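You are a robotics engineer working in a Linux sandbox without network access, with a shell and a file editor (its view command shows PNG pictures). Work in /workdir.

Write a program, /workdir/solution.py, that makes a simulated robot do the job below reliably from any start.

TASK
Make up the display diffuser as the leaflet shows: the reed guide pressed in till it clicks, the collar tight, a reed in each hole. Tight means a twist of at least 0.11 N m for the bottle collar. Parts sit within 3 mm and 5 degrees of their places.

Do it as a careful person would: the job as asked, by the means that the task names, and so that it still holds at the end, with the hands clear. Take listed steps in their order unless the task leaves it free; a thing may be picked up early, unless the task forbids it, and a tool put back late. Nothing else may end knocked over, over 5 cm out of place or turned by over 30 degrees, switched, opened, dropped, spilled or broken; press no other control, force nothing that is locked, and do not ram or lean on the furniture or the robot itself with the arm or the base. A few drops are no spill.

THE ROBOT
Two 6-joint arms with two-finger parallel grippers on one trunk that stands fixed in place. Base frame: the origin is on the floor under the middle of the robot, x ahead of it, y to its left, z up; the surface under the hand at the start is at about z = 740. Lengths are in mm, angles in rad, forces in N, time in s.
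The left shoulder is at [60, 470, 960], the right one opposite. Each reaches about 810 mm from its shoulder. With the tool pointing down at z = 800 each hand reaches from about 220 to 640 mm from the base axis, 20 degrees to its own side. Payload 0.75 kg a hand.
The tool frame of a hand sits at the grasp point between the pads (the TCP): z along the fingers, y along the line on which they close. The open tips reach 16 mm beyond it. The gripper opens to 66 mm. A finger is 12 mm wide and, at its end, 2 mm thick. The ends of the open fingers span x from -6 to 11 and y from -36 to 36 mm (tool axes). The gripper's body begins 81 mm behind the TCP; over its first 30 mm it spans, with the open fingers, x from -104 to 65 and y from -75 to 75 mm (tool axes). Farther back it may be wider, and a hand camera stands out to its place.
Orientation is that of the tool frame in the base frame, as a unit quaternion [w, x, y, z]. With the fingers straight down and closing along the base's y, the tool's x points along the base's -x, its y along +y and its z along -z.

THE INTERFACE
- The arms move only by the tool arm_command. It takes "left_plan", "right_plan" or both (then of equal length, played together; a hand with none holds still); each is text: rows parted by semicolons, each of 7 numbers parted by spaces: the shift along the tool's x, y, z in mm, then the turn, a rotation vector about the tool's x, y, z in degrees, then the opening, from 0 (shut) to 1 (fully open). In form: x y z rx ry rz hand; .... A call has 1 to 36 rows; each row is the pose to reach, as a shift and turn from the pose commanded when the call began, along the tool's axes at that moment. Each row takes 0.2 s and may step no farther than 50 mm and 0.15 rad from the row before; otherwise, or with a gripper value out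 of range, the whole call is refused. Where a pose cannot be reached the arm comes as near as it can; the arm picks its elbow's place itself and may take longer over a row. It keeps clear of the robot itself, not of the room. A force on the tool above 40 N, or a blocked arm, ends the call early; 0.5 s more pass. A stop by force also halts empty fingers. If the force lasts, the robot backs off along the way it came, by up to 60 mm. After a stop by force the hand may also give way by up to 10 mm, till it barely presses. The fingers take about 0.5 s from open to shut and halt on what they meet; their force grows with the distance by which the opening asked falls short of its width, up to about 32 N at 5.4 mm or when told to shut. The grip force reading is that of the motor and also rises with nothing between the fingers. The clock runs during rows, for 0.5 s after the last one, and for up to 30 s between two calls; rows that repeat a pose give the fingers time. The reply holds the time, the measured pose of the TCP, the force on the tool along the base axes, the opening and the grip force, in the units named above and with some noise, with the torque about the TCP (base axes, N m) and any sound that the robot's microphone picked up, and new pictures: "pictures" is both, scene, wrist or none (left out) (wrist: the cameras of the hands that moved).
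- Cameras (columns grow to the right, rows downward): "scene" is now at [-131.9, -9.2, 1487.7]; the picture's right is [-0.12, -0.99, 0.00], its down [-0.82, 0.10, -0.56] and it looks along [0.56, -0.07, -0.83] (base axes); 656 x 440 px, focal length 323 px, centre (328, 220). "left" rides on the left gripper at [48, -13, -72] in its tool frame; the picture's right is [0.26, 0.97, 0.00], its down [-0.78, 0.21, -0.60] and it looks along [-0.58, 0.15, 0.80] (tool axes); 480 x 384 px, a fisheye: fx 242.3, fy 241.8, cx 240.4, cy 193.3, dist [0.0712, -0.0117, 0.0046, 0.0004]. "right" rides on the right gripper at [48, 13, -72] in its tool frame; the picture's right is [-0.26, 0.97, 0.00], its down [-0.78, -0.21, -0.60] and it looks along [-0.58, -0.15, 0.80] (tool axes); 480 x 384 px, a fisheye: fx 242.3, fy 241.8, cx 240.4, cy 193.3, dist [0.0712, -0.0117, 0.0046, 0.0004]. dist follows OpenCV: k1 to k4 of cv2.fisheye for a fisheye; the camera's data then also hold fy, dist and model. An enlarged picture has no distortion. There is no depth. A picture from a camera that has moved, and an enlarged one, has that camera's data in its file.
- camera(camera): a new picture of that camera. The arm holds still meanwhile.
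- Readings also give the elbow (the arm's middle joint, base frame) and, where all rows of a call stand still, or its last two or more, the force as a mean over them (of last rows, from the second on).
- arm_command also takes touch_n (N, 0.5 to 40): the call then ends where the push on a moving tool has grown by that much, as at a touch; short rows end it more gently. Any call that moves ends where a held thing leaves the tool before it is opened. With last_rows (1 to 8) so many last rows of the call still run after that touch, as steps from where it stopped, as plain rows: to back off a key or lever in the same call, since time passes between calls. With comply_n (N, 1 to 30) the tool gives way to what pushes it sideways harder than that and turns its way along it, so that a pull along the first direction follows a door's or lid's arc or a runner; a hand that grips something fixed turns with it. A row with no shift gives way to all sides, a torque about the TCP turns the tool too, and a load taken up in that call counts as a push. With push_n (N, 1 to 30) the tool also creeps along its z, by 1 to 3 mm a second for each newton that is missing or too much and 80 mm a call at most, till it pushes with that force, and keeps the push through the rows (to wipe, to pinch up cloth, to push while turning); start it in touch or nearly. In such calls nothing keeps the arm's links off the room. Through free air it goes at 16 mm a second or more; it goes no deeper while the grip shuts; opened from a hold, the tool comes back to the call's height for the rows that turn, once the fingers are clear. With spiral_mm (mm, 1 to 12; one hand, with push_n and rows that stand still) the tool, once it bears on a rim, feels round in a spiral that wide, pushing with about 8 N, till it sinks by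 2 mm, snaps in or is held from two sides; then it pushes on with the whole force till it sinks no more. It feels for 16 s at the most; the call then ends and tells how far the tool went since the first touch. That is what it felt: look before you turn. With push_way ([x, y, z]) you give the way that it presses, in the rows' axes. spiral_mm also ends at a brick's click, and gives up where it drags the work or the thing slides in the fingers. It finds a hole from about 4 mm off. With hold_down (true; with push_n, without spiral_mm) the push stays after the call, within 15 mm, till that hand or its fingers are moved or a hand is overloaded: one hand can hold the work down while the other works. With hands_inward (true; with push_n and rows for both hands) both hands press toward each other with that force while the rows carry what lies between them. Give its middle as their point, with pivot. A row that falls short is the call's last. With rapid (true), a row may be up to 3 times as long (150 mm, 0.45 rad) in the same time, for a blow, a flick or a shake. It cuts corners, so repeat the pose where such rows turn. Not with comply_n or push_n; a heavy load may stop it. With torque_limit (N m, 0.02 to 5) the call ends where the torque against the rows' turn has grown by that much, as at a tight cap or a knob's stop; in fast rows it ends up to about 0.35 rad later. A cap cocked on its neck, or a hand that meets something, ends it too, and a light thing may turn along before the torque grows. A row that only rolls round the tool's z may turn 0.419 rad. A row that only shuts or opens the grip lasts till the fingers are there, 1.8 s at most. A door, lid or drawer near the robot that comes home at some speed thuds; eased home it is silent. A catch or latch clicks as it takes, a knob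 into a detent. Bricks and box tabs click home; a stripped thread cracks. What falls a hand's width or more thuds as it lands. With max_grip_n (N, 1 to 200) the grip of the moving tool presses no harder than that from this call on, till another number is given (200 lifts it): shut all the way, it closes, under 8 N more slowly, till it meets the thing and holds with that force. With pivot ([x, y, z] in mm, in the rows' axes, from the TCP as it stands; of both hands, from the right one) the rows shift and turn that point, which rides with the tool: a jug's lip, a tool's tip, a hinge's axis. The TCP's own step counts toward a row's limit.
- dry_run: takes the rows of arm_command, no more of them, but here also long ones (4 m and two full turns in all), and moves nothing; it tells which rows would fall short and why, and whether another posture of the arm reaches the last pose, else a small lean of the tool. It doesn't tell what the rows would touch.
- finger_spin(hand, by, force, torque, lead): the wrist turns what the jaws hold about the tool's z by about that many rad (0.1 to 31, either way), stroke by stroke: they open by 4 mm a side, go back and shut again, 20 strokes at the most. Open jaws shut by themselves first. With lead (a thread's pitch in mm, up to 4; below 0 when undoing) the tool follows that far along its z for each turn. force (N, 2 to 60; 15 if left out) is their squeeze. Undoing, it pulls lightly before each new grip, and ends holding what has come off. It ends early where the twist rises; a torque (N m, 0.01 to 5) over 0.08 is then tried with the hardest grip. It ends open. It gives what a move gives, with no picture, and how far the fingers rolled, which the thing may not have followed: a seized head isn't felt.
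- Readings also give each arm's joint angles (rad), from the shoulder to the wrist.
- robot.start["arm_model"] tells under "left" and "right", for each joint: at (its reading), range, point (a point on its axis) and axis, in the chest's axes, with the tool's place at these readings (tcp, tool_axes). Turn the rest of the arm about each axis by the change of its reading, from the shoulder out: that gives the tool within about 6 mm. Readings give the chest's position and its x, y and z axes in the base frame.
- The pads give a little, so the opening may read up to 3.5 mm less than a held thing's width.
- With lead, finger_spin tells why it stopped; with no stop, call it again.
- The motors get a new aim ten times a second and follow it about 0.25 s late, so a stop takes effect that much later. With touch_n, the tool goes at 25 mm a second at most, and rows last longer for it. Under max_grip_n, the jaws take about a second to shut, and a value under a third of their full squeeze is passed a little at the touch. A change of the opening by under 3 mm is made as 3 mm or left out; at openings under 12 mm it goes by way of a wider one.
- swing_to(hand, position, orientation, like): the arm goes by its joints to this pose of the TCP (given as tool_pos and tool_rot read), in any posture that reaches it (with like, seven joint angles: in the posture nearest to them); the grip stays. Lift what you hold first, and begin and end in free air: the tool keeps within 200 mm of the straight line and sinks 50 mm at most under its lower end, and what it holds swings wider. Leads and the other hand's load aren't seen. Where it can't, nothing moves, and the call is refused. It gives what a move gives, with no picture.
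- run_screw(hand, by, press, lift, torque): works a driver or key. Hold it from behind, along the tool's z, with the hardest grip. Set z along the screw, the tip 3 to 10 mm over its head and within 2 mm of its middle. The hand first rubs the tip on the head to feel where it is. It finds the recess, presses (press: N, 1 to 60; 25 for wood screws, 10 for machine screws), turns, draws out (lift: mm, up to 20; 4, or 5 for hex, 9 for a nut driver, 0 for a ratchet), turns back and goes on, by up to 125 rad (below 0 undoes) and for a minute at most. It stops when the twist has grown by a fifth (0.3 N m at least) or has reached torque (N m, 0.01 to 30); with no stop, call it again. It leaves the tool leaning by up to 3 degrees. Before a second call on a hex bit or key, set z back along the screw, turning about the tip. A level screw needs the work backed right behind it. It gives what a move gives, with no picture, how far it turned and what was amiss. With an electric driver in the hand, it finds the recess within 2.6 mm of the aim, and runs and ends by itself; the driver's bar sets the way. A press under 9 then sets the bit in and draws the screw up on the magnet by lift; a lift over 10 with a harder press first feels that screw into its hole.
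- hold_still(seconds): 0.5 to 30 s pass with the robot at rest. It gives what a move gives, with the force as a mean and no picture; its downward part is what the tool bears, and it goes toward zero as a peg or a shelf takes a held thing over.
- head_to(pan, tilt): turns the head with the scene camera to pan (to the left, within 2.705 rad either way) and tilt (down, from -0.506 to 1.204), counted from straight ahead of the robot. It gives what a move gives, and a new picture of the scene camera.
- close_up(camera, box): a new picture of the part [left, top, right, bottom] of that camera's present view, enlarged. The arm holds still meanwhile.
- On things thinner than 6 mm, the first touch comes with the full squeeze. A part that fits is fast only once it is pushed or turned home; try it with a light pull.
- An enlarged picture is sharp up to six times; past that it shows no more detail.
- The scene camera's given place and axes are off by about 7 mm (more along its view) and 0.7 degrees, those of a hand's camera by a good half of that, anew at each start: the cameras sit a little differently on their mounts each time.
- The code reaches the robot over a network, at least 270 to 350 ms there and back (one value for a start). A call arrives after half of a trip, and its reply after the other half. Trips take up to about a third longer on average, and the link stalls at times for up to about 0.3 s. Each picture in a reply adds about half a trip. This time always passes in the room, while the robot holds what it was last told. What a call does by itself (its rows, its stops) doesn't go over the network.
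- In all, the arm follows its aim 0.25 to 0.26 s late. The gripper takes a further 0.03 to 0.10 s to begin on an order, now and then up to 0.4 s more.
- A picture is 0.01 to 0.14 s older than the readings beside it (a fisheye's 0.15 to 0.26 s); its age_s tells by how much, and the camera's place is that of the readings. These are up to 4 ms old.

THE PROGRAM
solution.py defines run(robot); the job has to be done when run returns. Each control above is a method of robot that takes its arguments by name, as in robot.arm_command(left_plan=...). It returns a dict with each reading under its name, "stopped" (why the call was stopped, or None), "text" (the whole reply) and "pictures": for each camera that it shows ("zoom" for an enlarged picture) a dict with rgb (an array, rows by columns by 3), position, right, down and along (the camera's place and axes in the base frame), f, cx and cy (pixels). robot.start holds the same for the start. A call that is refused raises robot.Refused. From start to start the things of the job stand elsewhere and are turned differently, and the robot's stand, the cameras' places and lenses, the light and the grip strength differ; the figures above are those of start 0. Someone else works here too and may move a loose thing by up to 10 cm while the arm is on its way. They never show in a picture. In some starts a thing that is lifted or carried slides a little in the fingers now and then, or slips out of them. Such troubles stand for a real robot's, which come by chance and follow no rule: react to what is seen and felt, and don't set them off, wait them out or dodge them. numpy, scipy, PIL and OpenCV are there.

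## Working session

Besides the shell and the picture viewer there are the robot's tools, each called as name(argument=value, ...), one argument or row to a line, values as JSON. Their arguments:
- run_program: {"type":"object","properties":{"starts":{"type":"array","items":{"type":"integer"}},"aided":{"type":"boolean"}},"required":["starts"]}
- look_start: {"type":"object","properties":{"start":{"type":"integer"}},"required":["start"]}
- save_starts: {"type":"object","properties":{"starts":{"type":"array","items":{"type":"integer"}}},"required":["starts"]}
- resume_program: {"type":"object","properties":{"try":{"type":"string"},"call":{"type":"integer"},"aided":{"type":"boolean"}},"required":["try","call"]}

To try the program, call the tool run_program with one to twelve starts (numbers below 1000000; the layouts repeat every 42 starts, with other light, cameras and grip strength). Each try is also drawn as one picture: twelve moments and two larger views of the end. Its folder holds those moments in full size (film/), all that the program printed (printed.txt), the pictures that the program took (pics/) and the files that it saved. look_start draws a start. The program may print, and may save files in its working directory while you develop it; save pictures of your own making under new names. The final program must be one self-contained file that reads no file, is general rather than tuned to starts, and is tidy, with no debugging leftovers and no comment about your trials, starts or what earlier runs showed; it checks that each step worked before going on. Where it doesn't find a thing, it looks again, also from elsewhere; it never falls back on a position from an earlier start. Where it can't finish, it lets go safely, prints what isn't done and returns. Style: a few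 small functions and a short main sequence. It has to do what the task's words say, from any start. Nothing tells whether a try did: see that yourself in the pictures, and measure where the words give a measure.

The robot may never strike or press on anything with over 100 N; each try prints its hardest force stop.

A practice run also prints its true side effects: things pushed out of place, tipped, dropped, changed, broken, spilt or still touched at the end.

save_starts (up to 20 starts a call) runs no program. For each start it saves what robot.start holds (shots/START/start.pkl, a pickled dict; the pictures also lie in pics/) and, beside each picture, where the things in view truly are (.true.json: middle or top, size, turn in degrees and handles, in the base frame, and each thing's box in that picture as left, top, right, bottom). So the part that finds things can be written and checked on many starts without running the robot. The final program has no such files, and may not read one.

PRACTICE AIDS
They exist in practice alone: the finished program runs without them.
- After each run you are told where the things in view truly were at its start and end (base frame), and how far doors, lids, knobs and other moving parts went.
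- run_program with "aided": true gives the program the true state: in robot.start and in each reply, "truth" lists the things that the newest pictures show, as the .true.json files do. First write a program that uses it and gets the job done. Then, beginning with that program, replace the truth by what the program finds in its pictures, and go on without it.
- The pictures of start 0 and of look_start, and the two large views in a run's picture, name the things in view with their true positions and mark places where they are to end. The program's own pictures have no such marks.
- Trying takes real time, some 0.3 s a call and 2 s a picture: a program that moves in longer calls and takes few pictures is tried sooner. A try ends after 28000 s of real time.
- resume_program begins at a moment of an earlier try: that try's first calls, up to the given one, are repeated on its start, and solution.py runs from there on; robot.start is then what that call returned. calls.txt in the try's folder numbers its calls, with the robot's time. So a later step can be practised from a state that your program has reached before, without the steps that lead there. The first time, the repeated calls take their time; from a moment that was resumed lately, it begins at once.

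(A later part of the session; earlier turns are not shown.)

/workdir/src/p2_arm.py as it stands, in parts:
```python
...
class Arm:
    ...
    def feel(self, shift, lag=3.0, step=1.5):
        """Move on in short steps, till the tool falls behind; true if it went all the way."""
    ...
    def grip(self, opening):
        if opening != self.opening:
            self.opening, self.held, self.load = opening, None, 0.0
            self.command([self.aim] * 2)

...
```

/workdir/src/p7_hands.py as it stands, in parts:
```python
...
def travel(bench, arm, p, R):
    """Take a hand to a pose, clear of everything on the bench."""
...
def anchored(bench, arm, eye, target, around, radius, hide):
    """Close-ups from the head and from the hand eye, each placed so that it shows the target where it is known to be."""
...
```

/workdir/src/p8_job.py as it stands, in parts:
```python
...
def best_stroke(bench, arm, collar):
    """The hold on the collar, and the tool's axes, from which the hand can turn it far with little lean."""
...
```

run_program(
  starts=[0,11,17,19,3,13],
  aided=true,
)

```text
start 0: the program ran to its end; ended at 1454 s after 811 calls; force stops 0; side effects: none; picture: runs/027_start0/film.png
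truly, at the start (base frame, mm): diffuser bottle middle [420.0, 200.0, 792.0], turned -90.0 degrees; diffuser reed middle [336.0, -140.0, 762.0], turned -180.0 degrees; diffuser reed middle [358.0, -140.0, 762.0], turned -180.0 degrees; diffuser reed middle [380.0, -140.0, 762.0], turned -180.0 degrees; diffuser reed middle [402.0, -140.0, 762.0], turned -180.0 degrees; diffuser reed middle [424.0, -140.0, 762.0], turned -180.0 degrees; reed guide middle [355.0, 200.0, 756.0], turned -56.0 degrees; bottle collar middle [411.0, 271.0, 761.0], turned 16.0 degrees; diffuser parts board middle [380.0, 50.0, 751.0], turned -90.0 degrees; teak plinth middle [390.0, 70.0, 761.0], turned -90.0 degrees
truly, at the end (base frame, mm): diffuser bottle middle [391.0, 70.0, 798.0], turned -74.0 degrees; diffuser reed middle [336.0, -140.0, 762.0], turned -180.0 degrees; diffuser reed middle [358.0, -140.0, 762.0], turned -180.0 degrees; diffuser reed middle [380.0, -140.0, 762.0], turned -180.0 degrees; diffuser reed middle [402.0, -140.0, 762.0], turned -180.0 degrees; diffuser reed middle [424.0, -140.0, 762.0], turned -180.0 degrees; reed guide middle [539.0, 350.0, 747.0], turned -15.0 degrees; bottle collar middle [411.0, 271.0, 761.0], turned 16.0 degrees
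t436 Setback: the reed guide is no longer where it was
t642 Setback: the reed guide does not go in
t850 Setback: the reed guide does not go in
t1008 Setback: the reed guide does not go in
t1247 Setback: the reed guide does not go in
t1419 Setback: the reed guide does not go in
t1454 Stopped: too many setbacks. Not done: the reed guide, the collar, the reeds.
t=1454 calls 811 survey 84; bottle 122

start 11: the program ran to its end; ended at 2052 s after 1041 calls; force stops 2, the hardest at 49 N; side effects: none; picture: runs/027_start11/film.png
truly, at the start (base frame, mm): diffuser bottle middle [420.0, 110.0, 792.0], turned -76.0 degrees; diffuser reed middle [286.0, -240.0, 762.0], turned -180.0 degrees; diffuser reed middle [308.0, -240.0, 762.0], turned -180.0 degrees; diffuser reed middle [330.0, -240.0, 762.0], turned -180.0 degrees; diffuser reed middle [352.0, -240.0, 762.0], turned -180.0 degrees; diffuser reed middle [374.0, -240.0, 762.0], turned -180.0 degrees; reed guide middle [310.0, 86.0, 756.0], turned -117.0 degrees; bottle collar middle [330.0, 195.0, 761.0], turned -90.0 degrees; teak plinth middle [340.0, -30.0, 761.0], turned -90.0 degrees; diffuser parts board middle [330.0, -50.0, 751.0], turned -90.0 degrees; diffuser leaflet middle [644.0, -55.0, 873.0], turned -83.0 degrees
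truly, at the end (base frame, mm): diffuser bottle middle [488.0, -344.0, 783.0], turned -108.0 degrees; diffuser reed middle [286.0, -240.0, 762.0], turned 180.0 degrees; diffuser reed middle [308.0, -240.0, 762.0], turned 180.0 degrees; diffuser reed middle [330.0, -240.0, 762.0], turned 180.0 degrees; diffuser reed middle [352.0, -240.0, 762.0], turned 180.0 degrees; diffuser reed middle [374.0, -240.0, 762.0], turned 180.0 degrees; reed guide middle [488.0, -344.0, 827.0], turned 72.0 degrees; bottle collar middle [488.0, -344.0, 825.0], turned -90.0 degrees
t552 Setback: the bottle does not go in
t1232 Setback: the collar does not sit straight on the neck
t1342 Setback: the bottle is not where it was
t1587 Setback: the collar is no longer where it was
t2052 Stopped: the collar is nowhere to be seen. Not done: the collar, the reeds.
t=2052 calls 1041 survey 96; bottle 366; guide 130

start 17: the program ran to its end; ended at 1638 s after 876 calls; force stops 0; side effects: none; picture: runs/027_start17/film.png
truly, at the start (base frame, mm): diffuser bottle middle [421.0, 77.0, 792.0], turned 91.0 degrees; diffuser reed middle [336.0, -290.0, 762.0], turned -180.0 degrees; diffuser reed middle [358.0, -290.0, 762.0], turned -180.0 degrees; diffuser reed middle [380.0, -290.0, 762.0], turned -180.0 degrees; diffuser reed middle [402.0, -290.0, 762.0], turned -180.0 degrees; diffuser reed middle [424.0, -290.0, 762.0], turned -180.0 degrees; reed guide middle [297.0, -200.0, 756.0], turned -128.0 degrees; bottle collar middle [300.0, 131.0, 761.0], turned 167.0 degrees; teak plinth middle [390.0, -80.0, 761.0], turned -90.0 degrees; diffuser parts board middle [380.0, -100.0, 751.0], turned -90.0 degrees
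truly, at the end (base frame, mm): diffuser bottle middle [331.0, -175.0, 776.0], turned -105.0 degrees; diffuser reed middle [366.0, -296.0, 767.0], turned -154.0 degrees; diffuser reed middle [358.0, -298.0, 762.0], turned 180.0 degrees; diffuser reed middle [645.0, -339.0, 742.0], turned -178.0 degrees; diffuser reed middle [397.0, -291.0, 763.0], turned -93.0 degrees; diffuser reed middle [424.0, -291.0, 762.0], turned 179.0 degrees; reed guide middle [374.0, -184.0, 776.0], turned 78.0 degrees; bottle collar middle [374.0, -184.0, 776.0], turned -102.0 degrees
t548 Setback: the bottle does not go in
t976 Setback: the collar does not sit straight on the neck
t1096 Setback: the collar does not sit straight on the neck
t1210 Setback: the collar does not sit straight on the neck
t1223 Setback: no hand can take the collar
t1308 Setback: the collar is no longer where it was
t1620 Setback: the collar is no longer where it was
t1638 Stopped: too many setbacks. Not done: the collar, the reeds.
t=1638 calls 876 survey 83; bottle 352; guide 127

start 19: the program ran to its end; ended at 2089 s after 1067 calls; force stops 1, the hardest at 48 N; side effects: none; picture: runs/027_start19/film.png
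truly, at the start (base frame, mm): diffuser bottle middle [420.0, 100.0, 792.0], turned -90.0 degrees; diffuser reed middle [336.0, -240.0, 762.0], turned -180.0 degrees; diffuser reed middle [358.0, -240.0, 762.0], turned -180.0 degrees; diffuser reed middle [380.0, -240.0, 762.0], turned -180.0 degrees; diffuser reed middle [402.0, -240.0, 762.0], turned -180.0 degrees; diffuser reed middle [424.0, -240.0, 762.0], turned -180.0 degrees; reed guide middle [348.0, 130.0, 756.0], turned -160.0 degrees; bottle collar middle [441.0, 190.0, 761.0], turned -110.0 degrees; teak plinth middle [390.0, -30.0, 761.0], turned -90.0 degrees; diffuser parts board middle [380.0, -50.0, 751.0], turned -90.0 degrees; diffuser leaflet middle [718.0, -106.0, 873.0], turned -77.0 degrees
truly, at the end (base frame, mm): diffuser bottle middle [534.0, -363.0, 783.0], turned 127.0 degrees; diffuser reed middle [336.0, -240.0, 762.0], turned 180.0 degrees; diffuser reed middle [358.0, -240.0, 762.0], turned 180.0 degrees; diffuser reed middle [380.0, -240.0, 762.0], turned 180.0 degrees; diffuser reed middle [402.0, -240.0, 762.0], turned 180.0 degrees; diffuser reed middle [424.0, -240.0, 762.0], turned 180.0 degrees; reed guide middle [534.0, -363.0, 827.0], turned 63.0 degrees; bottle collar middle [534.0, -363.0, 825.0], turned 60.0 degrees
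t338 Setback: the bottle is no longer where it was
t1079 Setback: the collar does not sit straight on the neck
t1260 Setback: the collar does not sit straight on the neck
t1502 Setback: the bottle is not where it was
t1512 the right arm was stopped on its way
t1643 Setback: the collar is no longer where it was
t1673 Setback: the collar is no longer where it was
t2075 Setback: the collar is no longer where it was
t2089 Stopped: too many setbacks. Not done: the collar, the reeds.
t=2089 calls 1067 survey 88; bottle 246; guide 152

start 3: the program ran to its end; ended at 1152 s after 635 calls; force stops 0; side effects: none; picture: runs/027_start3/film.png
truly, at the start (base frame, mm): diffuser bottle middle [406.0, 212.0, 792.0], turned 91.0 degrees; diffuser reed middle [286.0, -140.0, 762.0], turned -180.0 degrees; diffuser reed middle [308.0, -140.0, 762.0], turned -180.0 degrees; diffuser reed middle [330.0, -140.0, 762.0], turned -180.0 degrees; diffuser reed middle [352.0, -140.0, 762.0], turned -180.0 degrees; diffuser reed middle [374.0, -140.0, 762.0], turned -180.0 degrees; reed guide middle [330.0, 189.0, 756.0], turned -34.0 degrees; bottle collar middle [223.0, 264.0, 758.0], turned -68.0 degrees; teak plinth middle [340.0, 70.0, 761.0], turned -90.0 degrees; diffuser parts board middle [330.0, 50.0, 751.0], turned -90.0 degrees; diffuser leaflet middle [682.0, -47.0, 873.0], turned -97.0 degrees
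truly, at the end (base frame, mm): diffuser bottle middle [333.0, 76.0, 798.0], turned 165.0 degrees; diffuser reed middle [286.0, -140.0, 762.0], turned 180.0 degrees; diffuser reed middle [308.0, -140.0, 762.0], turned 180.0 degrees; diffuser reed middle [330.0, -140.0, 762.0], turned 180.0 degrees; diffuser reed middle [352.0, -140.0, 762.0], turned 180.0 degrees; diffuser reed middle [374.0, -140.0, 762.0], turned 180.0 degrees; reed guide middle [333.0, 76.0, 842.0], turned 155.0 degrees; bottle collar middle [333.0, 76.0, 840.0], turned -58.0 degrees
t796 Setback: the collar does not sit straight on the neck
t910 Setback: the collar does not sit straight on the neck
t1038 Setback: the collar is no longer where it was
t1071 Setback: the collar is no longer where it was
t1103 Setback: the collar is no longer where it was
t1136 Setback: the collar is no longer where it was
t1152 Stopped: too many setbacks. Not done: the collar, the reeds.
t=1152 calls 635 survey 92; bottle 87; guide 111

start 13: the program ran to its end; ended at 1722 s after 945 calls; force stops 0; side effects: none; picture: runs/027_start13/film.png
truly, at the start (base frame, mm): diffuser bottle middle [480.0, 100.0, 792.0], turned 55.0 degrees; diffuser reed middle [386.0, -290.0, 762.0], turned -180.0 degrees; diffuser reed middle [408.0, -290.0, 762.0], turned -180.0 degrees; diffuser reed middle [430.0, -290.0, 762.0], turned -180.0 degrees; diffuser reed middle [452.0, -290.0, 762.0], turned -180.0 degrees; diffuser reed middle [474.0, -290.0, 762.0], turned -180.0 degrees; reed guide middle [540.0, -10.0, 747.0], turned 133.0 degrees; bottle collar middle [397.0, 141.0, 761.0], turned 130.0 degrees; teak plinth middle [440.0, -80.0, 761.0], turned -90.0 degrees; diffuser parts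 board middle [430.0, -100.0, 751.0], turned -90.0 degrees; diffuser leaflet middle [758.0, -103.0, 873.0], turned -86.0 degrees
truly, at the end (base frame, mm): diffuser bottle middle [448.0, -130.0, 804.0], turned 33.0 degrees; diffuser reed middle [385.0, -290.0, 762.0], turned -180.0 degrees; diffuser reed middle [407.0, -290.0, 762.0], turned -180.0 degrees; diffuser reed middle [429.0, -290.0, 762.0], turned -180.0 degrees; diffuser reed middle [450.0, -290.0, 762.0], turned -180.0 degrees; diffuser reed middle [472.0, -290.0, 762.0], turned -180.0 degrees; reed guide middle [457.0, -170.0, 788.0], turned -163.0 degrees; bottle collar middle [456.0, -168.0, 789.0], turned 55.0 degrees
t471 Setback: no hand can take the reed guide
t1139 Setback: the collar does not sit straight on the neck
t1356 Setback: the collar does not sit straight on the neck
t1477 Setback: the bottle is not where it was
t1604 Setback: the collar is no longer where it was
t1653 Setback: the collar is no longer where it was
t1704 Setback: the collar is no longer where it was
t1722 Stopped: too many setbacks. Not done: the collar, the reeds.
t=1722 calls 945 survey 117; bottle 122; guide 263
```

```bash
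cd /workdir; cut -c1-210 runs/027_start3/trace.txt | sed -n '18,400p' | grep -v "travel\|^.\{12\} *grip(" | head -230
```

```text
  51  112.8 calibrate(right)
  97  217.4 KEPT survey
  97  217.4 STEP survey
  97  217.4 locate(bottle)
 104  231.5  guesses([], bottle, 10) -> [bottle@[410.  213.6 787.3] tilt 0.3 m5.5 s0.86 n212]
 104  231.5  inspect(bottle@[410.  213.6 787.3] tilt 0.3 m5.5 s0.86 n212)
 109  251.1   fit inspect 1 bottle@[406.6 212.3 792.8] tilt 0.2 m4.1 s0.73 n202 d [-3.4 -1.3  5.6] TRUE [406.0, 212.0, 792.0] tilt 0 yaw 91.0 0.2s
 109  251.1   fit inspect 1 bottle@[414.5 208.9 786.8] tilt 153.2 m2.4 s0.43 n86 d [-0.2 -2.2 -1.7] TRUE [406.0, 212.0, 792.0] tilt 0 yaw 91.0 0.2s
 109  251.1  = inspect bottle@[406.6 212.3 792.8] tilt 0.2 m4.1 s0.73 n202
 109  251.1 = locate bottle@[406.6 212.3 792.8] tilt 0.2 m4.1 s0.73 n202
 109  251.1 locate(reed guide)
 115  261.7  guesses([], reed guide, 10) -> [reed guide@[227.3 228.9 757.4] tilt 116.2 m3.2 s0.83 n167, reed guide@[330.3 189.  762.7] tilt 47.4 m3.0 s0.64 n69, reed guide@[225.7 266.9 755.1] tilt 149.4 m2.8 s0
 115  261.7  inspect(reed guide@[227.3 228.9 757.4] tilt 116.2 m3.2 s0.83 n167)
 120  275.8   fit inspect 1 reed guide@[231.8 224.6 750.9] tilt 109.6 m2.6 s0.48 n125 d [ 4.5 -4.4 -6.6] TRUE [330.0, 189.0, 756.0] tilt 0 yaw -34.0 0.2s
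 120  275.8   fit inspect 1 reed guide@[239.8 220.  752.1] tilt 70.4 m2.8 s0.55 n110 d [ 0.5 -2.9 -1.5] TRUE [330.0, 189.0, 756.0] tilt 0 yaw -34.0 0.2s
 120  275.8   fit inspect 1 collar@[217.7 224.4 763. ] tilt 112.5 m1.2 s0.33 n116 d [-1.3 -1.5 -1.8] TRUE [223.0, 264.0, 758.0] tilt 18 yaw -68.0 0.2s
 120  275.8  inspect(reed guide@[330.3 189.  762.7] tilt 47.4 m3.0 s0.64 n69)
 124  284.9   fit inspect 1 reed guide@[333.2 191.  758.1] tilt 49.5 m3.4 s0.47 n78 d [ 2.9  2.  -4.6] TRUE [330.0, 189.0, 756.0] tilt 0 yaw -34.0 0.2s
 124  284.9   fit inspect 1 reed guide@[330.1 190.7 757.8] tilt 0.5 m4.4 s0.99 n67 d [ 0. -0. -0.] TRUE [330.0, 189.0, 756.0] tilt 0 yaw -34.0 0.1s
 124  284.9   fit inspect 1 collar@[328.5 190.4 766.9] tilt 18.1 m1.6 s0.24 n200 d [-1.3 -0.7  1.5] TRUE [223.0, 264.0, 758.0] tilt 18 yaw -68.0 0.2s
 124  284.9  = inspect reed guide@[330.1 190.7 757.8] tilt 0.5 m4.4 s0.99 n67
 124  284.9 = locate reed guide@[330.1 190.7 757.8] tilt 0.5 m4.4 s0.99 n67
 124  284.9 locate(collar)
 130  296.1  guesses([], collar, 10) -> [collar@[223.3 264.7 756.1] tilt 15.2 m3.2 s0.60 n189]
 130  296.1  inspect(collar@[223.3 264.7 756.1] tilt 15.2 m3.2 s0.60 n189)
 135  309.9   fit inspect 1 collar@[223.4 266.  757.9] tilt 19.2 m5.2 s0.81 n198 d [0.1 1.3 1.8] TRUE [223.0, 264.0, 758.0] tilt 18 yaw -68.0 0.1s
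 135  309.9   fit inspect 1 reed guide@[229.  270.6 737.8] tilt 24.7 m3.4 s0.72 n65 d [ 2.8  0.7 -6.7] TRUE [330.0, 189.0, 756.0] tilt 0 yaw -34.0 0.1s
 135  309.9   fit inspect 1 collar@[224.1 266.8 758.6] tilt 25.0 m5.3 s0.66 n197 d [-0.1  0.2  0.2] TRUE [223.0, 264.0, 758.0] tilt 18 yaw -68.0 0.2s
 135  309.9  = inspect collar@[224.1 266.8 758.6] tilt 25.0 m5.3 s0.66 n197
 135  309.9 = locate collar@[224.1 266.8 758.6] tilt 25.0 m5.3 s0.66 n197
 135  309.9 KEPT seat_bottle
 135  309.9 STEP seat_bottle
 135  309.9 fetch(bottle, [344.  82. 799.], 0.75)
 135  309.9  take(pick(left cost 0.1 lean 0 grip -8.0), bottle@[406.6 212.3 792.8] tilt 0.2 m4.1 s0.73 n202)
 140  322.0   fit take 1 bottle@[406.4 212.7 793.1] tilt 0.3 m3.7 s0.69 n198 d [-0.2  0.4  0.3] TRUE [406.0, 212.0, 792.0] tilt 0 yaw 91.0 0.2s
 140  322.0   clasp(left, bottle@[406.4 212.7 793.1] tilt 0.3 m3.7 s0.69 n198, bottle@[ -3. -12.   3.] tilt 180.0, z[-0.   -0.01 -1.  ])
 144  329.6    poise left tries 2 miss [-0.09  0.86 -0.08] F [1.2 0.5 1. ] q [-0.69  0.51  1.77  0.09  0.82 -0.09]
 148  333.6    feel(left, [-0. -0. -6.]) -> True
 148  333.6     went [ 0.26 -0.32 -6.52] F [ 0.5 -0.2  2.3] w 66.1
 151  337.8  check_grip(left)
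 153  339.1   fit check_grip 1 bottle@[406.2 212.1 832.1] tilt 0.5 m3.4 s0.77 n168 d [ 0.1  0.3 -0.1] TRUE [406.0, 211.0, 831.0] tilt 0 yaw 91.0 0.2s
 153  339.1 = fetch left
 153  339.1 lower_into(left, plinth@[340.  70. 756.] tilt 0.0, [344.  82. 773.], 17, 13)
 156  347.6  anchored(left, left, plinth@[340.  70. 756.] tilt 0.0, [344.2  81.9 794.5], 100.00, [])
 157  347.6   fit anchored 1 plinth@[340.9  70.1 754.8] tilt 0.0 m4.3 s1.00 n109 d [ 0.9  0.1 -1.2] TRUE [340.0, 70.0, 761.0] tilt 0 yaw -90.0 0.1s
 159  349.4   fit anchored 1 plinth@[339.9  71.7 755.9] tilt 0.0 m2.4 s1.00 n71 d [-0.1  1.7 -0.1] TRUE [340.0, 70.0, 761.0] tilt 0 yaw -90.0 0.1s
 159  349.4  = anchored []
 159  349.4  fit lower_into 2 bottle@[339.2  68.4 833.4] tilt 0.2 m4.9 s0.62 n242 d [0.3 0.1 0.9] TRUE [339.0, 68.0, 832.0] tilt 0 yaw -18.0 0.3s
 162  356.5  poise left tries 3 miss [0.01 0.33 1.43] F [ 0.  -0.7 -0.5] q [-1.02  0.64  1.45  0.12  1.02  1.48]
 162  356.5  anchored(left, left, plinth@[340.  70. 756.] tilt 0.0, [343.9  82.1 788.7], 100.00, [])
 163  356.5   fit anchored 1 plinth@[340.5  70.1 755.4] tilt 0.0 m3.9 s1.00 n97 d [ 0.5  0.1 -0.6] TRUE [340.0, 70.0, 761.0] tilt 0 yaw -90.0 0.2s
 165  358.4   fit anchored 1 plinth@[340.1  70.1 756. ] tilt 0.0 m1.8 s0.96 n53 d [0.1 0.1 0. ] TRUE [340.0, 70.0, 761.0] tilt 0 yaw -90.0 0.1s
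 165  358.4  = anchored []
 165  358.4  fit lower_into 2 bottle@[338.3  70.4 820.7] tilt 0.4 m4.3 s0.54 n237 d [ 0.3 -0.2  0.5] TRUE [338.0, 71.0, 819.0] tilt 0 yaw -18.0 0.4s
 169  367.4  poise left tries 4 miss [ 0.27 -0.19  0.12] F [ 0.3 -0.9  0. ] q [-1.02  0.65  1.44  0.12  1.03  1.47]
 169  367.4  anchored(left, left, plinth@[340.  70. 756.] tilt 0.0, [344.1  81.9 788.1], 100.00, [])
 170  367.4   fit anchored 1 plinth@[341.   70.1 754.7] tilt 0.0 m3.9 s1.00 n95 d [ 1.   0.1 -1.3] TRUE [340.0, 70.0, 761.0] tilt 0 yaw -90.0 0.1s
 172  369.2   fit anchored 1 plinth@[339.9  70.  756.3] tilt 0.0 m1.8 s0.96 n53 d [-0.1  0.   0.3] TRUE [340.0, 70.0, 761.0] tilt 0 yaw -90.0 0.1s
 172  369.2  = anchored []
 172  369.2  fit lower_into 2 bottle@[338.6  70.1 818.9] tilt 0.6 m5.4 s0.62 n244 d [-0.2  0.  -0.6] TRUE [338.0, 70.0, 818.0] tilt 1 yaw -18.0 0.4s
 174  374.3  poise left tries 2 miss [-0.01 -0.22  0.7 ] F [ 0.  -1.   1.3] q [-1.02  0.65  1.44  0.11  1.04  1.48]
 190  390.2  feel(left, [ -0.  -0. -27.]) -> False
 190  390.2   went [ -0.08   1.53 -22.12] F [-1.2  2.5  6. ] w 54.9
 190  390.2 let_go(left)
 193  394.8 in_place(left, bottle, plinth@[340.  70. 756.] tilt 0.0, [344.  82. 799.], 3)
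 193  394.8  anchored(left, left, plinth@[340.  70. 756.] tilt 0.0, [344.   82.  777.5], 100.00, [])
 194  394.8   fit anchored 1 plinth@[338.8  71.9 754.9] tilt 0.0 m4.2 s0.91 n104 d [-1.2  1.9 -1.1] TRUE [338.0, 72.0, 761.0] tilt 0 yaw -90.0 0.1s
 196  396.7   fit anchored 1 plinth@[337.9  71.5 755.8] tilt 0.0 m3.6 s0.97 n97 d [-2.1  1.5 -0.2] TRUE [338.0, 72.0, 761.0] tilt 0 yaw -90.0 0.1s
 196  396.7  = anchored []
 196  396.7  fit in_place 2 bottle@[340.   69.4 798.9] tilt 0.4 m7.8 s0.72 n412 d [-0.  -0.6 -0.1] TRUE [338.0, 71.0, 798.0] tilt 0 yaw -18.0 0.4s
 196  396.7 = in_place True
 196  396.7 KEPT seat_guide
 196  396.7 STEP seat_guide
 196  396.7 fetch(reed guide, [344.   81.4 842.5], 0.45)
 196  396.7  take(pick(left cost 0.7 lean 0 grip 3.5), reed guide@[330.1 190.7 757.8] tilt 0.5 m4.4 s0.99 n67)
 202  409.8   fit take 1 reed guide@[332.6 188.  757.3] tilt 0.5 m4.6 s0.96 n67 d [ 2.4 -2.7 -0.5] TRUE [330.0, 189.0, 756.0] tilt 0 yaw -34.0 0.2s
 202  409.8   clasp(left, reed guide@[332.6 188.  757.3] tilt 0.5 m4.6 s0.96 n67, reed guide@[ -3.  -12.   14.5] tilt 180.0, z[ 0.    0.01 -1.  ])
 207  418.9    poise left tries 3 miss [ 0.44 -0.34  1.  ] F [-0.1  0.4  2. ] q [-0.86  0.47  1.95  0.11  0.68 -0.18]
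 211  422.9    feel(left, [ 0.   0.1 -6. ]) -> True
 211  422.9     went [ 0.28  0.38 -6.33] F [ 1.  -0.4  1.9] w 45.1
 214  427.2  check_grip(left)
 216  428.5   fit check_grip 1 reed guide@[332.1 186.5 796.2] tilt 0.6 m2.4 s0.98 n41 d [-0.2  0.1 -0.6] TRUE [330.0, 188.0, 795.0] tilt 0 yaw -35.0 0.2s
 216  428.5 = fetch left
 216  428.5 lower_into(left, bottle@[340.   69.4 799. ] tilt 0.0, [344.   81.4 842. ], 6, 3)
 219  437.5  anchored(left, left, bottle@[340.   69.4 799. ] tilt 0.0, [344.1  81.7 832. ], 81.31, [])
 220  437.5   fit anchored 1 bottle@[337.7  71.1 799.5] tilt 0.0 m4.5 s0.78 n187 d [-2.3  1.6  0.5] TRUE [338.0, 71.0, 798.0] tilt 0 yaw -18.0 0.1s
 222  439.4   fit anchored 1 bottle@[340.6  68.3 795.9] tilt 0.0 m2.2 s0.65 n142 d [ 0.6 -1.1 -3.1] TRUE [338.0, 71.0, 798.0] tilt 0 yaw -18.0 0.1s
 222  439.4  = anchored []
 222  439.4  fit lower_into 2 reed guide@[339.7  70.4 865.6] tilt 1.0 m3.6 s0.67 n76 d [ 0.6 -0.4 -2.4] TRUE [338.0, 72.0, 864.0] tilt 0 yaw -27.0 0.3s
 226  448.5  poise left tries 4 miss [-0.3  -0.6   0.52] F [-0.3 -0.1  0.9] q [-1.02  0.56  1.41  0.11  1.12 -0.48]
 226  448.5  anchored(left, left, bottle@[340.   69.4 799. ] tilt 0.0, [343.8  81.1 826.5], 81.31, [])
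 227  448.5   fit anchored 1 bottle@[339.3  71.2 796.9] tilt 0.0 m4.1 s0.68 n176 d [-0.7  1.8 -2.1] TRUE [338.0, 71.0, 798.0] tilt 0 yaw -18.0 0.2s
 229  450.4   fit anchored 1 bottle@[340.   69.8 799.9] tilt 0.0 m2.0 s0.67 n131 d [-0.   0.4  0.9] TRUE [338.0, 71.0, 798.0] tilt 0 yaw -18.0 0.1s
 229  450.4  = anchored []
 229  450.4  fit lower_into 2 reed guide@[339.   68.2 854.7] tilt 0.9 m3.6 s0.77 n73 d [-0.4 -0.1  1.5] TRUE [337.0, 70.0, 853.0] tilt 1 yaw -27.0 0.3s
 231  455.7  poise left tries 2 miss [0.39 0.25 0.21] F [ 0.1 -0.7  1.8] q [-1.02  0.58  1.39  0.11  1.15 -0.48]
 231  455.7  anchored(left, left, bottle@[340.   69.4 799. ] tilt 0.0, [344.2  81.5 826.4], 81.31, [])
 232  455.7   fit anchored 1 bottle@[337.3  71.  800. ] tilt 0.0 m3.7 s0.72 n176 d [-2.7  1.6  1. ] TRUE [338.0, 71.0, 798.0] tilt 0 yaw -18.0 0.1s
 234  457.6   fit anchored 1 bottle@[340.1  69.5 798.5] tilt 0.0 m1.9 s0.71 n129 d [ 0.1  0.1 -0.5] TRUE [338.0, 71.0, 798.0] tilt 0 yaw -18.0 0.1s
 234  457.6  = anchored []
 234  457.6  fit lower_into 2 reed guide@[339.9  69.7 853.6] tilt 0.9 m3.8 s0.71 n75 d [ 0.1 -0.  -0.6] TRUE [338.0, 71.0, 852.0] tilt 1 yaw -27.0 0.3s
 243  468.0  feel(left, [ -0.  -0. -16.]) -> False
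 243  468.0   went [ 0.5  -0.89 -9.15] F [-0.6  1.   7.3] w 27.6
 243  468.0 let_go(left)
 246  472.0 in_place(left, reed guide, bottle@[340.   69.4 799. ] tilt 0.0, [344.   81.4 842.5], 3.50)
 246  472.0  anchored(left, left, bottle@[340.   69.4 799. ] tilt 0.0, [344.   81.4 820.8], 81.31, [])
 247  472.0   fit anchored 1 bottle@[340.   70.9 796.3] tilt 0.0 m3.1 s0.65 n141 d [ 0.1  1.5 -2.7] TRUE [338.0, 71.0, 798.0] tilt 0 yaw -19.0 0.1s
 249  473.9   fit anchored 1 bottle@[340.   69.9 800.3] tilt 0.0 m1.7 s0.61 n109 d [-0.   0.4  1.3] TRUE [338.0, 71.0, 798.0] tilt 0 yaw -19.0 0.1s
 249  473.9  = anchored []
 249  473.9  fit in_place 2 reed guide@[339.8  68.7 845.5] tilt 2.8 m7.8 s0.62 n147 d [-0.2 -0.7  3. ] TRUE [339.0, 71.0, 843.0] tilt 0 yaw -29.0 0.3s
 249  473.9 = in_place True
 249  473.9 press_home(left, bottle@[340.   69.4 799. ] tilt 0.0)
 252  480.0  anchored(left, left, bottle@[340.   69.4 799. ] tilt 0.0, [344.   81.4 799. ], 70, [])
 253  480.0   fit anchored 1 bottle@[338.   70.9 799.5] tilt 0.0 m3.6 s0.67 n154 d [-2.   1.4  0.5] TRUE [338.0, 71.0, 798.0] tilt 0 yaw -19.0 0.1s
 255  481.9   fit anchored 1 bottle@[339.3  68.8 799.9] tilt 0.0 m2.9 s0.67 n126 d [-0.7 -0.7  0.9] TRUE [338.0, 71.0, 798.0] tilt 0 yaw -19.0 0.1s
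 255  481.9  = anchored []
 257  486.0  poise left tries 1 miss [ 0.73  0.15 -0.24] F [ 0.5 -1.   1.5] q [-1.02  0.56  1.41  0.1   1.13  0.05]
 263  492.1  feel(left, [ -0.  -0. -12.]) -> False
 263  492.1   went [-0.39  0.54 -4.51] F [-0.2  0.2  7.3] w 0.0
 264  493.0  bear [341.92  67.22 866.63] F [-1.2  2.8  9.3] 
 265  494.0  bear [341.96  67.12 866.6 ] F [ 0.7 -1.2 13.6] 
 266  495.0  bear [341.72  67.24 866.54] F [-1.5  2.4 14.1] 
 267  496.0  bear [341.85  66.84 866.24] F [ 1.4 -0.2 15.7] 
 268  497.0  bear [341.74  66.91 866.15] F [-1.2  2.7 16.9] 
 269  498.0  bear [341.69  66.86 866.01] F [ 2.5 -1.4 18.5] 
 270  499.0  !! arm_command  heard: snap
 270  499.0  bear [341.33  67.39 865.28] F [-0.4  1.2 17.7]  snap
 271  500.0  bear [341.32  67.36 865.33] F [-0.1  3.4 20.4]  snap
 272  501.0  bear [341.42  67.16 865.21] F [-0.3  0.9 24. ]  snap
 273  502.0  bear [341.32  67.14 865.23] F [ 1.1  0.2 25.3]  snap
 276  506.1 = press_home True
 276  506.1 in_place(left, reed guide, bottle@[340.   69.4 799. ] tilt 0.0, [344.   81.4 842.5], 2.50)
 276  506.1  anchored(left, left, bottle@[340.   69.4 799. ] tilt 0.0, [344.   81.4 820.8], 81.31, [])
 277  506.1   fit anchored 1 bottle@[340.1  70.8 795.9] tilt 0.0 m3.0 s0.62 n138 d [ 0.1  1.4 -3.1] TRUE [338.0, 71.0, 798.0] tilt 0 yaw -19.0 0.1s
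 279  508.0   fit anchored 1 bottle@[339.9  69.8 799.4] tilt 0.0 m1.5 s0.61 n111 d [-0.1  0.4  0.4] TRUE [338.0, 71.0, 798.0] tilt 0 yaw -19.0 0.1s
 279  508.0  = anchored []
 279  508.0  fit in_place 2 reed guide@[339.6  69.1 843.5] tilt 1.2 m7.8 s0.77 n123 d [-0.4 -0.3  1. ] TRUE [338.0, 71.0, 842.0] tilt 0 yaw -29.0 0.3s
 279  508.0 = in_place True
 279  508.0 KEPT screw_collar
 279  508.0 STEP screw_collar
 279  508.0 fetch(collar, [344.   81.4 846. ], 0.45)
 279  508.0  take(pick(left cost 1.4 lean 25 grip 2.0), collar@[224.1 266.8 758.6] tilt 25.0 m5.3 s0.66 n197)
 285  523.2   fit take 1 collar@[225.1 265.  757.4] tilt 18.1 m5.4 s0.75 n190 d [ 1.  -1.8 -1.3] TRUE [223.0, 264.0, 758.0] tilt 17 yaw -68.0 0.2s
 285  523.2   clasp(left, collar@[225.1 265.  757.4] tilt 18.1 m5.4 s0.75 n190, collar@[ -2.2 -12.   12.8] tilt 155.0, z[-0.12  0.05 -0.99])
 288  529.4    poise left tries 1 miss [-0.91  0.38 -0.73] F [ 1.2 -1.2  1.8] q [-0.92  0.26  2.38 -0.01  0.58  2.42]
 292  533.4    feel(left, [-0.7  0.3 -5.9]) -> True
 292  533.4     went [ 0.03  0.3  -5.92] F [ 1.  -1.5  1.4] w 57.0
 295  538.6  check_grip(left)
 297  539.9   fit check_grip 1 collar@[230.1 263.2 797.6] tilt 17.6 m3.5 s0.67 n126 d [0.7 0.3 0.3] TRUE [228.0, 263.0, 797.0] tilt 18 yaw -68.0 0.2s
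 297  539.9 = fetch left
 297  539.9 lower_into(left, bottle@[340.   69.4 799. ] tilt 0.0, [344.   81.4 850. ], 16, 5)
 301  552.1  anchored(left, left, bottle@[340.   69.4 799. ] tilt 0.0, [343.9  81.3 838.9], 81.31, [])
 302  552.1   fit anchored 1 bottle@[340.2  70.9 795.9] tilt 0.0 m3.2 s0.62 n143 d [ 0.3  1.4 -3.1] TRUE [338.0, 71.0, 798.0] tilt 0 yaw -19.0 0.2s
 304  554.0   fit anchored 1 bottle@[340.3  68.8 798.9] tilt 0.0 m2.1 s0.59 n124 d [ 0.3 -0.7 -0.1] TRUE [338.0, 71.0, 798.0] tilt 0 yaw -19.0 0.1s
 304  554.0  = anchored []
 304  554.0  fit lower_into 2 collar@[338.8  70.3 878.6] tilt 0.3 m8.7 s0.80 n296 d [ 0.5 -0.1  0.4] TRUE [337.0, 72.0, 877.0] tilt 0 yaw -54.0 0.3s
 309  565.0  poise left tries 5 miss [0.65 0.05 0.36] F [ 0.1 -0.3  0.8] q [-0.87  0.72  1.16 -0.25  1.47  2.21]
 309  565.0  anchored(left, left, bottle@[340.   69.4 799. ] tilt 0.0, [344.3  81.5 832.7], 81.31, [])
 310  565.0   fit anchored 1 bottle@[340.3  70.9 795.7] tilt 0.0 m2.9 s0.62 n137 d [ 0.3  1.4 -3.3] TRUE [338.0, 71.0, 798.0] tilt 0 yaw -19.0 0.2s
 312  566.9   fit anchored 1 bottle@[340.2  69.2 799.3] tilt 0.0 m2.0 s0.59 n114 d [ 0.2 -0.2  0.3] TRUE [338.0, 71.0, 798.0] tilt 0 yaw -19.0 0.1s
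 312  566.9  = anchored []
 312  566.9  fit lower_into 2 collar@[338.9  69.7 866.4] tilt 0.0 m7.7 s0.74 n289 d [ 0.2 -0.   0.3] TRUE [337.0, 71.0, 865.0] tilt 0 yaw -54.0 0.4s
 315  573.9  poise left tries 3 miss [-0.18  0.36  0.5 ] F [ 1.8 -0.4  0.8] q [-0.87  0.72  1.16 -0.24  1.47  2.21]
 326  584.9  feel(left, [ -0.  -0. -26.]) -> False
 326  584.9   went [  0.59  -0.8  -12.35] F [ 1.1 -0.3  7.9] w 40.9
 326  584.9 twist(left, 10, 2.50)
 330  592.0 = twist [0.11, 0.07]
 330  592.0 let_go(left)
 333  597.5 tighten(left, bottle@[340.   69.4 799. ] tilt 0.0)
 333  597.5  best_stroke(left, collar@[340.9  68.8 847.4] tilt 0.3)
 333  597.5  = best_stroke [4.80, collar@[ -4. -12.  13.] tilt 180.0, z[ 0.  0. -1.]]
 338  616.9  in_place(left, collar, bottle@[340.   69.4 799. ] tilt 0.0, [344.   81.4 847.4], 4)
 338  616.9   anchored(left, left, bottle@[340.   69.4 799. ] tilt 0.0, [344.   81.4 823.2], 81.31, [])
 339  616.9    fit anchored 1 bottle@[340.7  70.8 795.4] tilt 0.0 m2.1 s0.57 n113 d [ 0.7  1.3 -3.6] TRUE [338.0, 70.0, 798.0] tilt 0 yaw -21.0 0.2s
 341  619.0    fit anchored 1 bottle@[340.3  70.4 796.3] tilt 0.0 m1.3 s0.71 n82 d [ 0.3  0.9 -2.7] TRUE [338.0, 70.0, 798.0] tilt 0 yaw -21.0 0.1s
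 341  619.0   = anchored []
 341  619.0   fit in_place 2 collar@[340.1  69.5 849. ] tilt 0.9 m6.7 s0.70 n253 d [0.1 0.  1.6] TRUE [338.0, 70.0, 847.0] tilt 0 yaw -108.0 0.3s
 341  619.0  = in_place True
 341  619.0  clasp(left, collar@[340.1  69.5 849. ] tilt 0.0, collar@[ -4. -12.  13.] tilt 180.0, z[ 0.  0. -1.])
 345  626.1   poise left tries 2 miss [0.73 0.37 0.69] F [-0.1  0.7  1. ] q [-1.01  0.56  1.42  0.1   1.12 -2.45]
 349  630.0   feel(left, [ 0.  0. -6.]) -> True
 349  630.0    went [ 0.15 -0.53 -6.4 ] F [-0.3 -0.1  1.4] w 56.7
 351  632.7  twist(left, 19, 4.80)
 363  650.7  = twist [0.08, 0.16, 0.14, 0.14, 0.14, 0.11, 0.08, 0.09, 0.11, 0.11]
 363  650.7  let_go(left)
 366  654.6  best_stroke(left, collar@[338.5  69.8 846.3] tilt 0.4)
 366  654.6  = best_stroke [4.80, collar@[ -4. -12.  13.] tilt 180.0, z[ 0.  0. -1.]]
 369  665.4  in_place(left, collar, bottle@[340.   69.4 799. ] tilt 0.0, [344.   81.4 846.3], 4)
 369  665.4   anchored(left, left, bottle@[340.   69.4 799. ] tilt 0.0, [344.   81.4 822.6], 81.31, [])
 370  665.4    fit anchored 1 bottle@[338.8  72.6 795.8] tilt 0.0 m2.3 s0.50 n112 d [-1.1  3.1 -3.2] TRUE [337.0, 72.0, 798.0] tilt 0 yaw -23.0 0.1s
 372  667.3    fit anchored 1 bottle@[339.5  70.7 801.4] tilt 0.0 m1.8 s0.75 n80 d [-0.5  1.3  2.4] TRUE [337.0, 72.0, 798.0] tilt 0 yaw -23.0 0.1s
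 372  667.3   = anchored []
 372  667.3   fit in_place 2 collar@[339.3  69.3 845.6] tilt 0.3 m5.7 s0.73 n250 d [-0.7 -0.1 -0.7] TRUE [337.0, 72.0, 845.0] tilt 0 yaw -24.0 0.4s
 372  667.3  = in_place True
 372  667.3  clasp(left, collar@[339.3  69.3 845.6] tilt 0.0, collar@[ -4. -12.  13.] tilt 180.0, z[ 0.  0. -1.])
 375  672.6   poise left tries 1 miss [ 0.62  0.23 -0.65] F [0.2 0.4 0.9] q [-1.01  0.56  1.44  0.1   1.1  -2.45]
 380  677.5   feel(left, [ 0.  0. -6.]) -> True
 380  677.5    went [-0.42  0.26 -6.46] F [ 0.3 -1.2  1.7] w 56.7
 382  680.7  twist(left, 19, 4.80)
 394  698.8  = twist [0.10, 0.10, 0.15, 0.12, 0.11, 0.11, 0.14, 0.12, 0.13, 0.11]
 394  698.8  let_go(left)
 397  702.6  best_stroke(left, collar@[338.7  70.3 843.1] tilt 0.1)
 397  702.6  = best_stroke [4.80, collar@[ -4. -12.  13.] tilt 180.0, z[ 0.  0. -1.]]
 400  713.2  in_place(left, collar, bottle@[340.   69.4 799. ] tilt 0.0, [344.   81.4 843.1], 4)
 400  713.2   anchored(left, left, bottle@[340.   69.4 799. ] tilt 0.0, [344.   81.4 821.1], 81.31, [])
 401  713.2    fit anchored 1 bottle@[339.9  73.6 792.8] tilt 0.0 m2.3 s0.51 n112 d [-0.1  4.2 -6.2] TRUE [337.0, 73.0, 798.0] tilt 0 yaw -24.0 0.1s
 403  715.1    fit anchored 1 bottle@[339.2  70.5 798.1] tilt 0.0 m1.7 s0.73 n79 d [-0.8  1.  -0.9] TRUE [337.0, 73.0, 798.0] tilt 0 yaw -24.0 0.1s
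 403  715.1   = anchored []
 403  715.1   fit in_place 2 collar@[339.4  69.3 844.1] tilt 0.4 m5.9 s0.72 n249 d [-0.6 -0.2  1. ] TRUE [337.0, 73.0, 842.0] tilt 0 yaw 61.0 0.3s
 403  715.1  = in_place True
 403  715.1  clasp(left, collar@[339.4  69.3 844.1] tilt 0.0, collar@[ -4. -12.  13.] tilt 180.0, z[ 0.  0. -1.])
 406  720.2   poise left tries 1 miss [0.17 0.79 0.12] F [0.  0.  1.4] q [-1.01  0.56  1.45  0.1   1.09 -2.45]
 410  724.2   feel(left, [ 0.  0. -6.]) -> True
 410  724.2    went [-0.12  0.3  -5.78] F [ 0.5 -0.6  0.8] w 56.7
 412  726.9  twist(left, 19, 4.80)
 424  745.0  = twist [0.12, 0.14, 0.12, 0.10, 0.19, 0.13, 0.14, 0.12, 0.15, 0.13]
 424  745.0  let_go(left)
 427  748.8  best_stroke(left, collar@[339.   70.3 840.8] tilt 0.2)
 427  748.8  = best_stroke [4.80, collar@[ -4. -12.  13.] tilt 180.0, z[ 0.  0. -1.]]
 430  759.5  in_place(left, collar, bottle@[340.   69.4 799. ] tilt 0.0, [344.   81.4 840.8], 4)
 430  759.5   anchored(left, left, bottle@[340.   69.4 799. ] tilt 0.0, [344.   81.4 819.9], 81.31, [])
 431  759.5    fit anchored 1 bottle@[338.5  74.5 794.6] tilt 0.0 m1.8 s0.46 n109 d [-1.5  5.1 -4.4] TRUE [336.0, 74.0, 798.0] tilt 0 yaw -25.0 0.1s
 433  761.4    fit anchored 1 bottle@[338.9  69.9 803.4] tilt 0.0 m1.5 s0.70 n80 d [-1.1  0.5  4.4] TRUE [336.0, 74.0, 798.0] tilt 0 yaw -25.0 0.1s
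 433  761.4   = anchored []
 433  761.4   fit in_place 2 collar@[339.4  69.6 837.6] tilt 0.5 m5.8 s0.67 n273 d [-0.6  0.2 -3.2] TRUE [336.0, 74.0, 840.0] tilt 0 yaw 148.0 0.4s
 433  761.4  = in_place True
 433  761.4  clasp(left, collar@[339.4  69.6 837.6] tilt 0.0, collar@[ -4. -12.  13.] tilt 180.0, z[ 0.  0. -1.])
 437  768.6   poise left tries 2 miss [-0.79 -0.33  0.44] F [ 0.9 -0.3  1.1] q [-1.02  0.55  1.46  0.1   1.09 -2.46]
 441  772.5   feel(left, [ 0.  0. -6.]) -> True
 441  772.5    went [-0.15  0.43 -6.12] F [ 0.8 -1.   1.1] w 57.4
```

```bash
cd /workdir; cat > dev/tr.sh <<'E'
#!/bin/bash
# tr.sh RUN t0 t1 [width]
awk -v a=$2 -v b=$3 '$2>=a && $2<=b' /workdir/runs/$1/trace.txt | grep -v "travel(\|^.\{12\} *grip(\|= anchored\|best_stroke(\|anchored(\| feel(\|= locate\|KEPT" | sed 's/, collar@\[[^]]*\] tilt [0-9.]*, z/ z/; s/  */ /g; s/ [0-9.]*s$//' | cut -c1-${4:-170}
E
chmod +x dev/tr.sh; dev/tr.sh 027_start3 772 1040 | head -70
```

```text
 441 772.5 went [-0.15 0.43 -6.12] F [ 0.8 -1. 1.1] w 57.4
 443 775.2 twist(left, 19, 4.80)
 449 783.7 = twist [0.29, 0.29, 0.30, 0.36]
 449 783.7 let_go(left)
 452 787.7 = best_stroke [4.80 z[ 0. 0. -1.]]
 454 793.5 in_place(left, collar, bottle@[340. 69.4 799. ] tilt 0.0, [344. 81.4 834.4], 4)
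 455 793.5 fit anchored 1 bottle@[335.9 74.4 797.7] tilt 0.0 m1.7 s0.55 n99 d [-4.1 5. -1.3] TRUE [335.0, 74.0, 798.0] tilt 0 yaw -90.0
 457 795.5 fit anchored 1 bottle@[338.9 70.5 793.1] tilt 0.0 m1.5 s0.67 n79 d [-1. 1.1 -5.9] TRUE [335.0, 74.0, 798.0] tilt 0 yaw -90.0
 457 795.5 fit in_place 2 collar@[339.8 69.5 841.6] tilt 0.5 m5.6 s0.65 n239 d [-0.2 0. 7.2] TRUE [335.0, 74.0, 840.0] tilt 0 yaw 47.0
 457 795.5 = in_place False
 457 795.5 xx tighten Setback the collar does not sit straight on the neck
 457 795.5 PRINT Setback: the collar does not sit straight on the neck
 457 795.5 recover()
 459 799.2 fetch(collar, [344. 81.4 846. ], 0.45)
 459 799.2 locate(collar)
 459 799.2 inspect(collar@[339.8 69.5 841.6] tilt 0.0)
 464 809.1 fit inspect 1 collar@[339. 67.8 843.8] tilt 2.7 m5.7 s0.67 n197 d [-0.8 -1.7 2.2] TRUE [335.0, 74.0, 840.0] tilt 0 yaw 47.0
 464 809.1 fit inspect 1 reed guide@[342.7 68. 785.1] tilt 24.9 m1.3 s0.32 n68 d [0.4 0.5 2.8] TRUE [335.0, 74.0, 842.0] tilt 0 yaw -100.0
 464 809.1 fit inspect 1 collar@[344.9 73.8 775.6] tilt 168.0 m1.6 s0.45 n150 d [ 1. 0.7 -4.5] TRUE [335.0, 74.0, 840.0] tilt 0 yaw 47.0
 464 809.1 = inspect collar@[339. 67.8 843.8] tilt 2.7 m5.7 s0.67 n197
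 464 809.1 take(pick(left cost 4.0 lean 0 grip 2.0), collar@[339. 67.8 843.8] tilt 2.7 m5.7 s0.67 n197)
 470 822.3 fit take 1 collar@[339.3 68.8 842.9] tilt 0.4 m5.5 s0.81 n195 d [ 0.3 1. -0.9] TRUE [335.0, 74.0, 840.0] tilt 0 yaw 47.0
 470 822.3 clasp(left, collar@[339.3 68.8 842.9] tilt 0.4 m5.5 s0.81 n195 z[ 0. 0.01 -1. ])
 473 827.5 poise left tries 1 miss [-0.17 -0.21 -1.68] F [0.5 0.9 1.9] q [-1.02 0.56 1.46 0.11 1.09 1.1 ]
 478 832.5 went [ 0.38 -0.31 -5.73] F [-0.7 1. 0.6] w 56.7
 481 837.3 check_grip(left)
 483 838.5 fit check_grip 1 collar@[338.7 69.7 878.3] tilt 0.9 m4.2 s0.72 n166 d [ 1.2 0.6 -0.3] TRUE [335.0, 75.0, 875.0] tilt 1 yaw 47.0
 483 838.5 = fetch left
 483 838.5 lower_into(left, bottle@[340. 69.4 799. ] tilt 0.0, [344. 81.4 850. ], 16, 5)
 486 842.8 fit anchored 1 bottle@[336.4 76.1 801. ] tilt 0.0 m0.8 s0.33 n150 d [-3.6 6.7 2. ] TRUE [333.0, 76.0, 830.0] tilt 1 yaw -113.0
 488 844.7 fit anchored 1 bottle@[339.5 70.8 795.8] tilt 0.0 m1.3 s0.58 n91 d [-0.5 1.4 -3.2] TRUE [334.0, 76.0, 830.0] tilt 1 yaw -113.0
 488 844.7 fit lower_into 1 collar@[338.7 68.4 878.5] tilt 0.8 m4.1 s0.66 n163 d [-0.1 -0. -0.1] TRUE [334.0, 75.0, 872.0] tilt 1 yaw 25.0
 492 853.7 poise left tries 4 miss [0.5 0.29 0.26] F [ 0.2 0.3 -0.1] q [-1.02 0.53 1.45 0.1 1.11 1.48]
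 493 853.7 fit anchored 1 bottle@[336.5 75.9 803.5] tilt 0.0 m0.0 s0.26 n143 d [-3.5 6.5 4.5] TRUE [334.0, 76.0, 818.0] tilt 0 yaw -113.0
 495 855.6 fit anchored 1 bottle@[339.2 70.2 802.6] tilt 0.0 m1.3 s0.58 n79 d [-0.7 0.8 3.6] TRUE [334.0, 76.0, 818.0] tilt 0 yaw -113.0
 495 855.6 fit lower_into 1 collar@[339.4 68.8 862.3] tilt 0.5 m3.7 s0.66 n162 d [0. 0.1 0.1] TRUE [334.0, 76.0, 860.0] tilt 0 yaw 25.0
 500 866.7 poise left tries 5 miss [-0.09 0.32 -0.43] F [-0.3 -0.8 -0.6] q [-1.02 0.52 1.46 0.1 1.11 1.48]
 518 884.5 went [ 0.16 -0.38 -23.32] F [0.4 1.1 7.5] w 39.5
 518 884.5 twist(left, 10, 2.50)
 523 891.5 = twist [0.19, 0.31, 0.27]
 523 891.5 let_go(left)
 526 895.5 tighten(left, bottle@[340. 69.4 799. ] tilt 0.0)
 526 895.5 = best_stroke [4.80 z[ 0. 0. -1.]]
 530 907.9 in_place(left, collar, bottle@[340. 69.4 799. ] tilt 0.0, [344. 81.4 842.4], 4)
 531 907.9 fit anchored 1 bottle@[337.6 77. 798.9] tilt 0.0 m-0.0 s0.25 n119 d [-2.4 7.6 -0.1] TRUE [333.0, 76.0, 798.0] tilt 0 yaw 165.0
 533 909.8 fit anchored 1 bottle@[339.1 69.5 794.6] tilt 0.0 m1.7 s0.70 n82 d [-0.9 0.1 -4.4] TRUE [333.0, 76.0, 798.0] tilt 0 yaw 165.0
 533 909.8 fit in_place 1 collar@[339.7 68.7 847.1] tilt 1.4 m4.9 s0.69 n193 d [-0.3 -0.7 4.7] TRUE [333.0, 76.0, 840.0] tilt 0 yaw -58.0
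 533 909.8 = in_place False
 533 909.8 xx tighten Setback the collar does not sit straight on the neck
 533 909.8 PRINT Setback: the collar does not sit straight on the neck
 533 909.8 recover()
 535 913.3 fetch(collar, [344. 81.4 846. ], 0.45)
 535 913.3 locate(collar)
 535 913.3 inspect(collar@[339.7 68.7 847.1] tilt 0.0)
 540 922.2 fit inspect 1 collar@[340.7 67.9 845.4] tilt 5.7 m5.1 s0.53 n192 d [ 1. -0.9 -1.7] TRUE [333.0, 76.0, 840.0] tilt 0 yaw -58.0
 540 922.2 fit inspect 1 reed guide@[355.4 44.7 780.2] tilt 43.8 m1.4 s0.30 n73 d [ 0.7 -0.6 -4.2] TRUE [333.0, 76.0, 842.0] tilt 0 yaw 155.0
 540 922.2 fit inspect 1 collar@[361.5 52.3 784.7] tilt 134.0 m0.4 s0.27 n138 d [-0.1 -1.5 -2.7] TRUE [333.0, 76.0, 840.0] tilt 0 yaw -58.0
 547 936.1 guesses([], collar, 10) -> [collar@[276.3 114. 772.8] tilt 119.7 m2.9 s0.71 n118]
 547 936.1 inspect(collar@[276.3 114. 772.8] tilt 119.7 m2.9 s0.71 n118)
 552 950.0 fit inspect 1 collar@[276.3 112.4 776.2] tilt 113.4 m0.2 s0.17 n116 d [-0.1 -1.5 3.5] TRUE [333.0, 76.0, 840.0] tilt 0 yaw -58.0
 552 950.0 fit inspect 1 reed guide@[292.6 116. 769.9] tilt 110.5 m3.8 s0.66 n165 d [ 1. 3.5 -1.1] TRUE [333.0, 76.0, 842.0] tilt 0 yaw 155.0
 552 950.0 fit inspect 1 collar@[286.9 109.5 772.1] tilt 110.4 m1.5 s0.56 n75 d [ 3.5 -1.8 -1.4] TRUE [333.0, 76.0, 840.0] tilt 0 yaw -58.0
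 557 960.7 guesses([], collar, 5) -> []
 562 969.5 guesses([], collar, 5) -> []
 571 993.3 guesses([], collar, 5) -> [collar@[292.4 -66.3 767.7] tilt 118.4 m2.5 s0.55 n117]
 571 993.3 inspect(collar@[292.4 -66.3 767.7] tilt 118.4 m2.5 s0.55 n117)
 575 1000.5 fit inspect 1 collar@[292.9 -67.8 765.3] tilt 113.2 m1.9 s0.24 n117 d [ 0.5 -1.5 -2.4] TRUE [333.0, 76.0, 840.0] tilt 0 yaw -58.0
 575 1000.5 fit inspect 1 reed guide@[309.5 -62.9 760.3] tilt 71.3 m2.7 s0.56 n108 d [ 0.8 0.3 -2.3] TRUE [333.0, 76.0, 842.0] tilt 0 yaw 155.0
 575 1000.5 fit inspect 1 collar@[300.7 -76.5 769.6] tilt 94.1 m3.1 s0.75 n116 d [-0. -0. 0.1] TRUE [333.0, 76.0, 840.0] tilt 0 yaw -58.0
 580 1011.0 guesses([], collar, 5) -> [collar@[ 311.2 -166. 770.5] tilt 121.6 m3.0 s0.64 n109, collar@[ 339.1 -168.2 773.6] tilt 57.1 m2.9 s0.76 n117, collar@[309.3 -77.5
```

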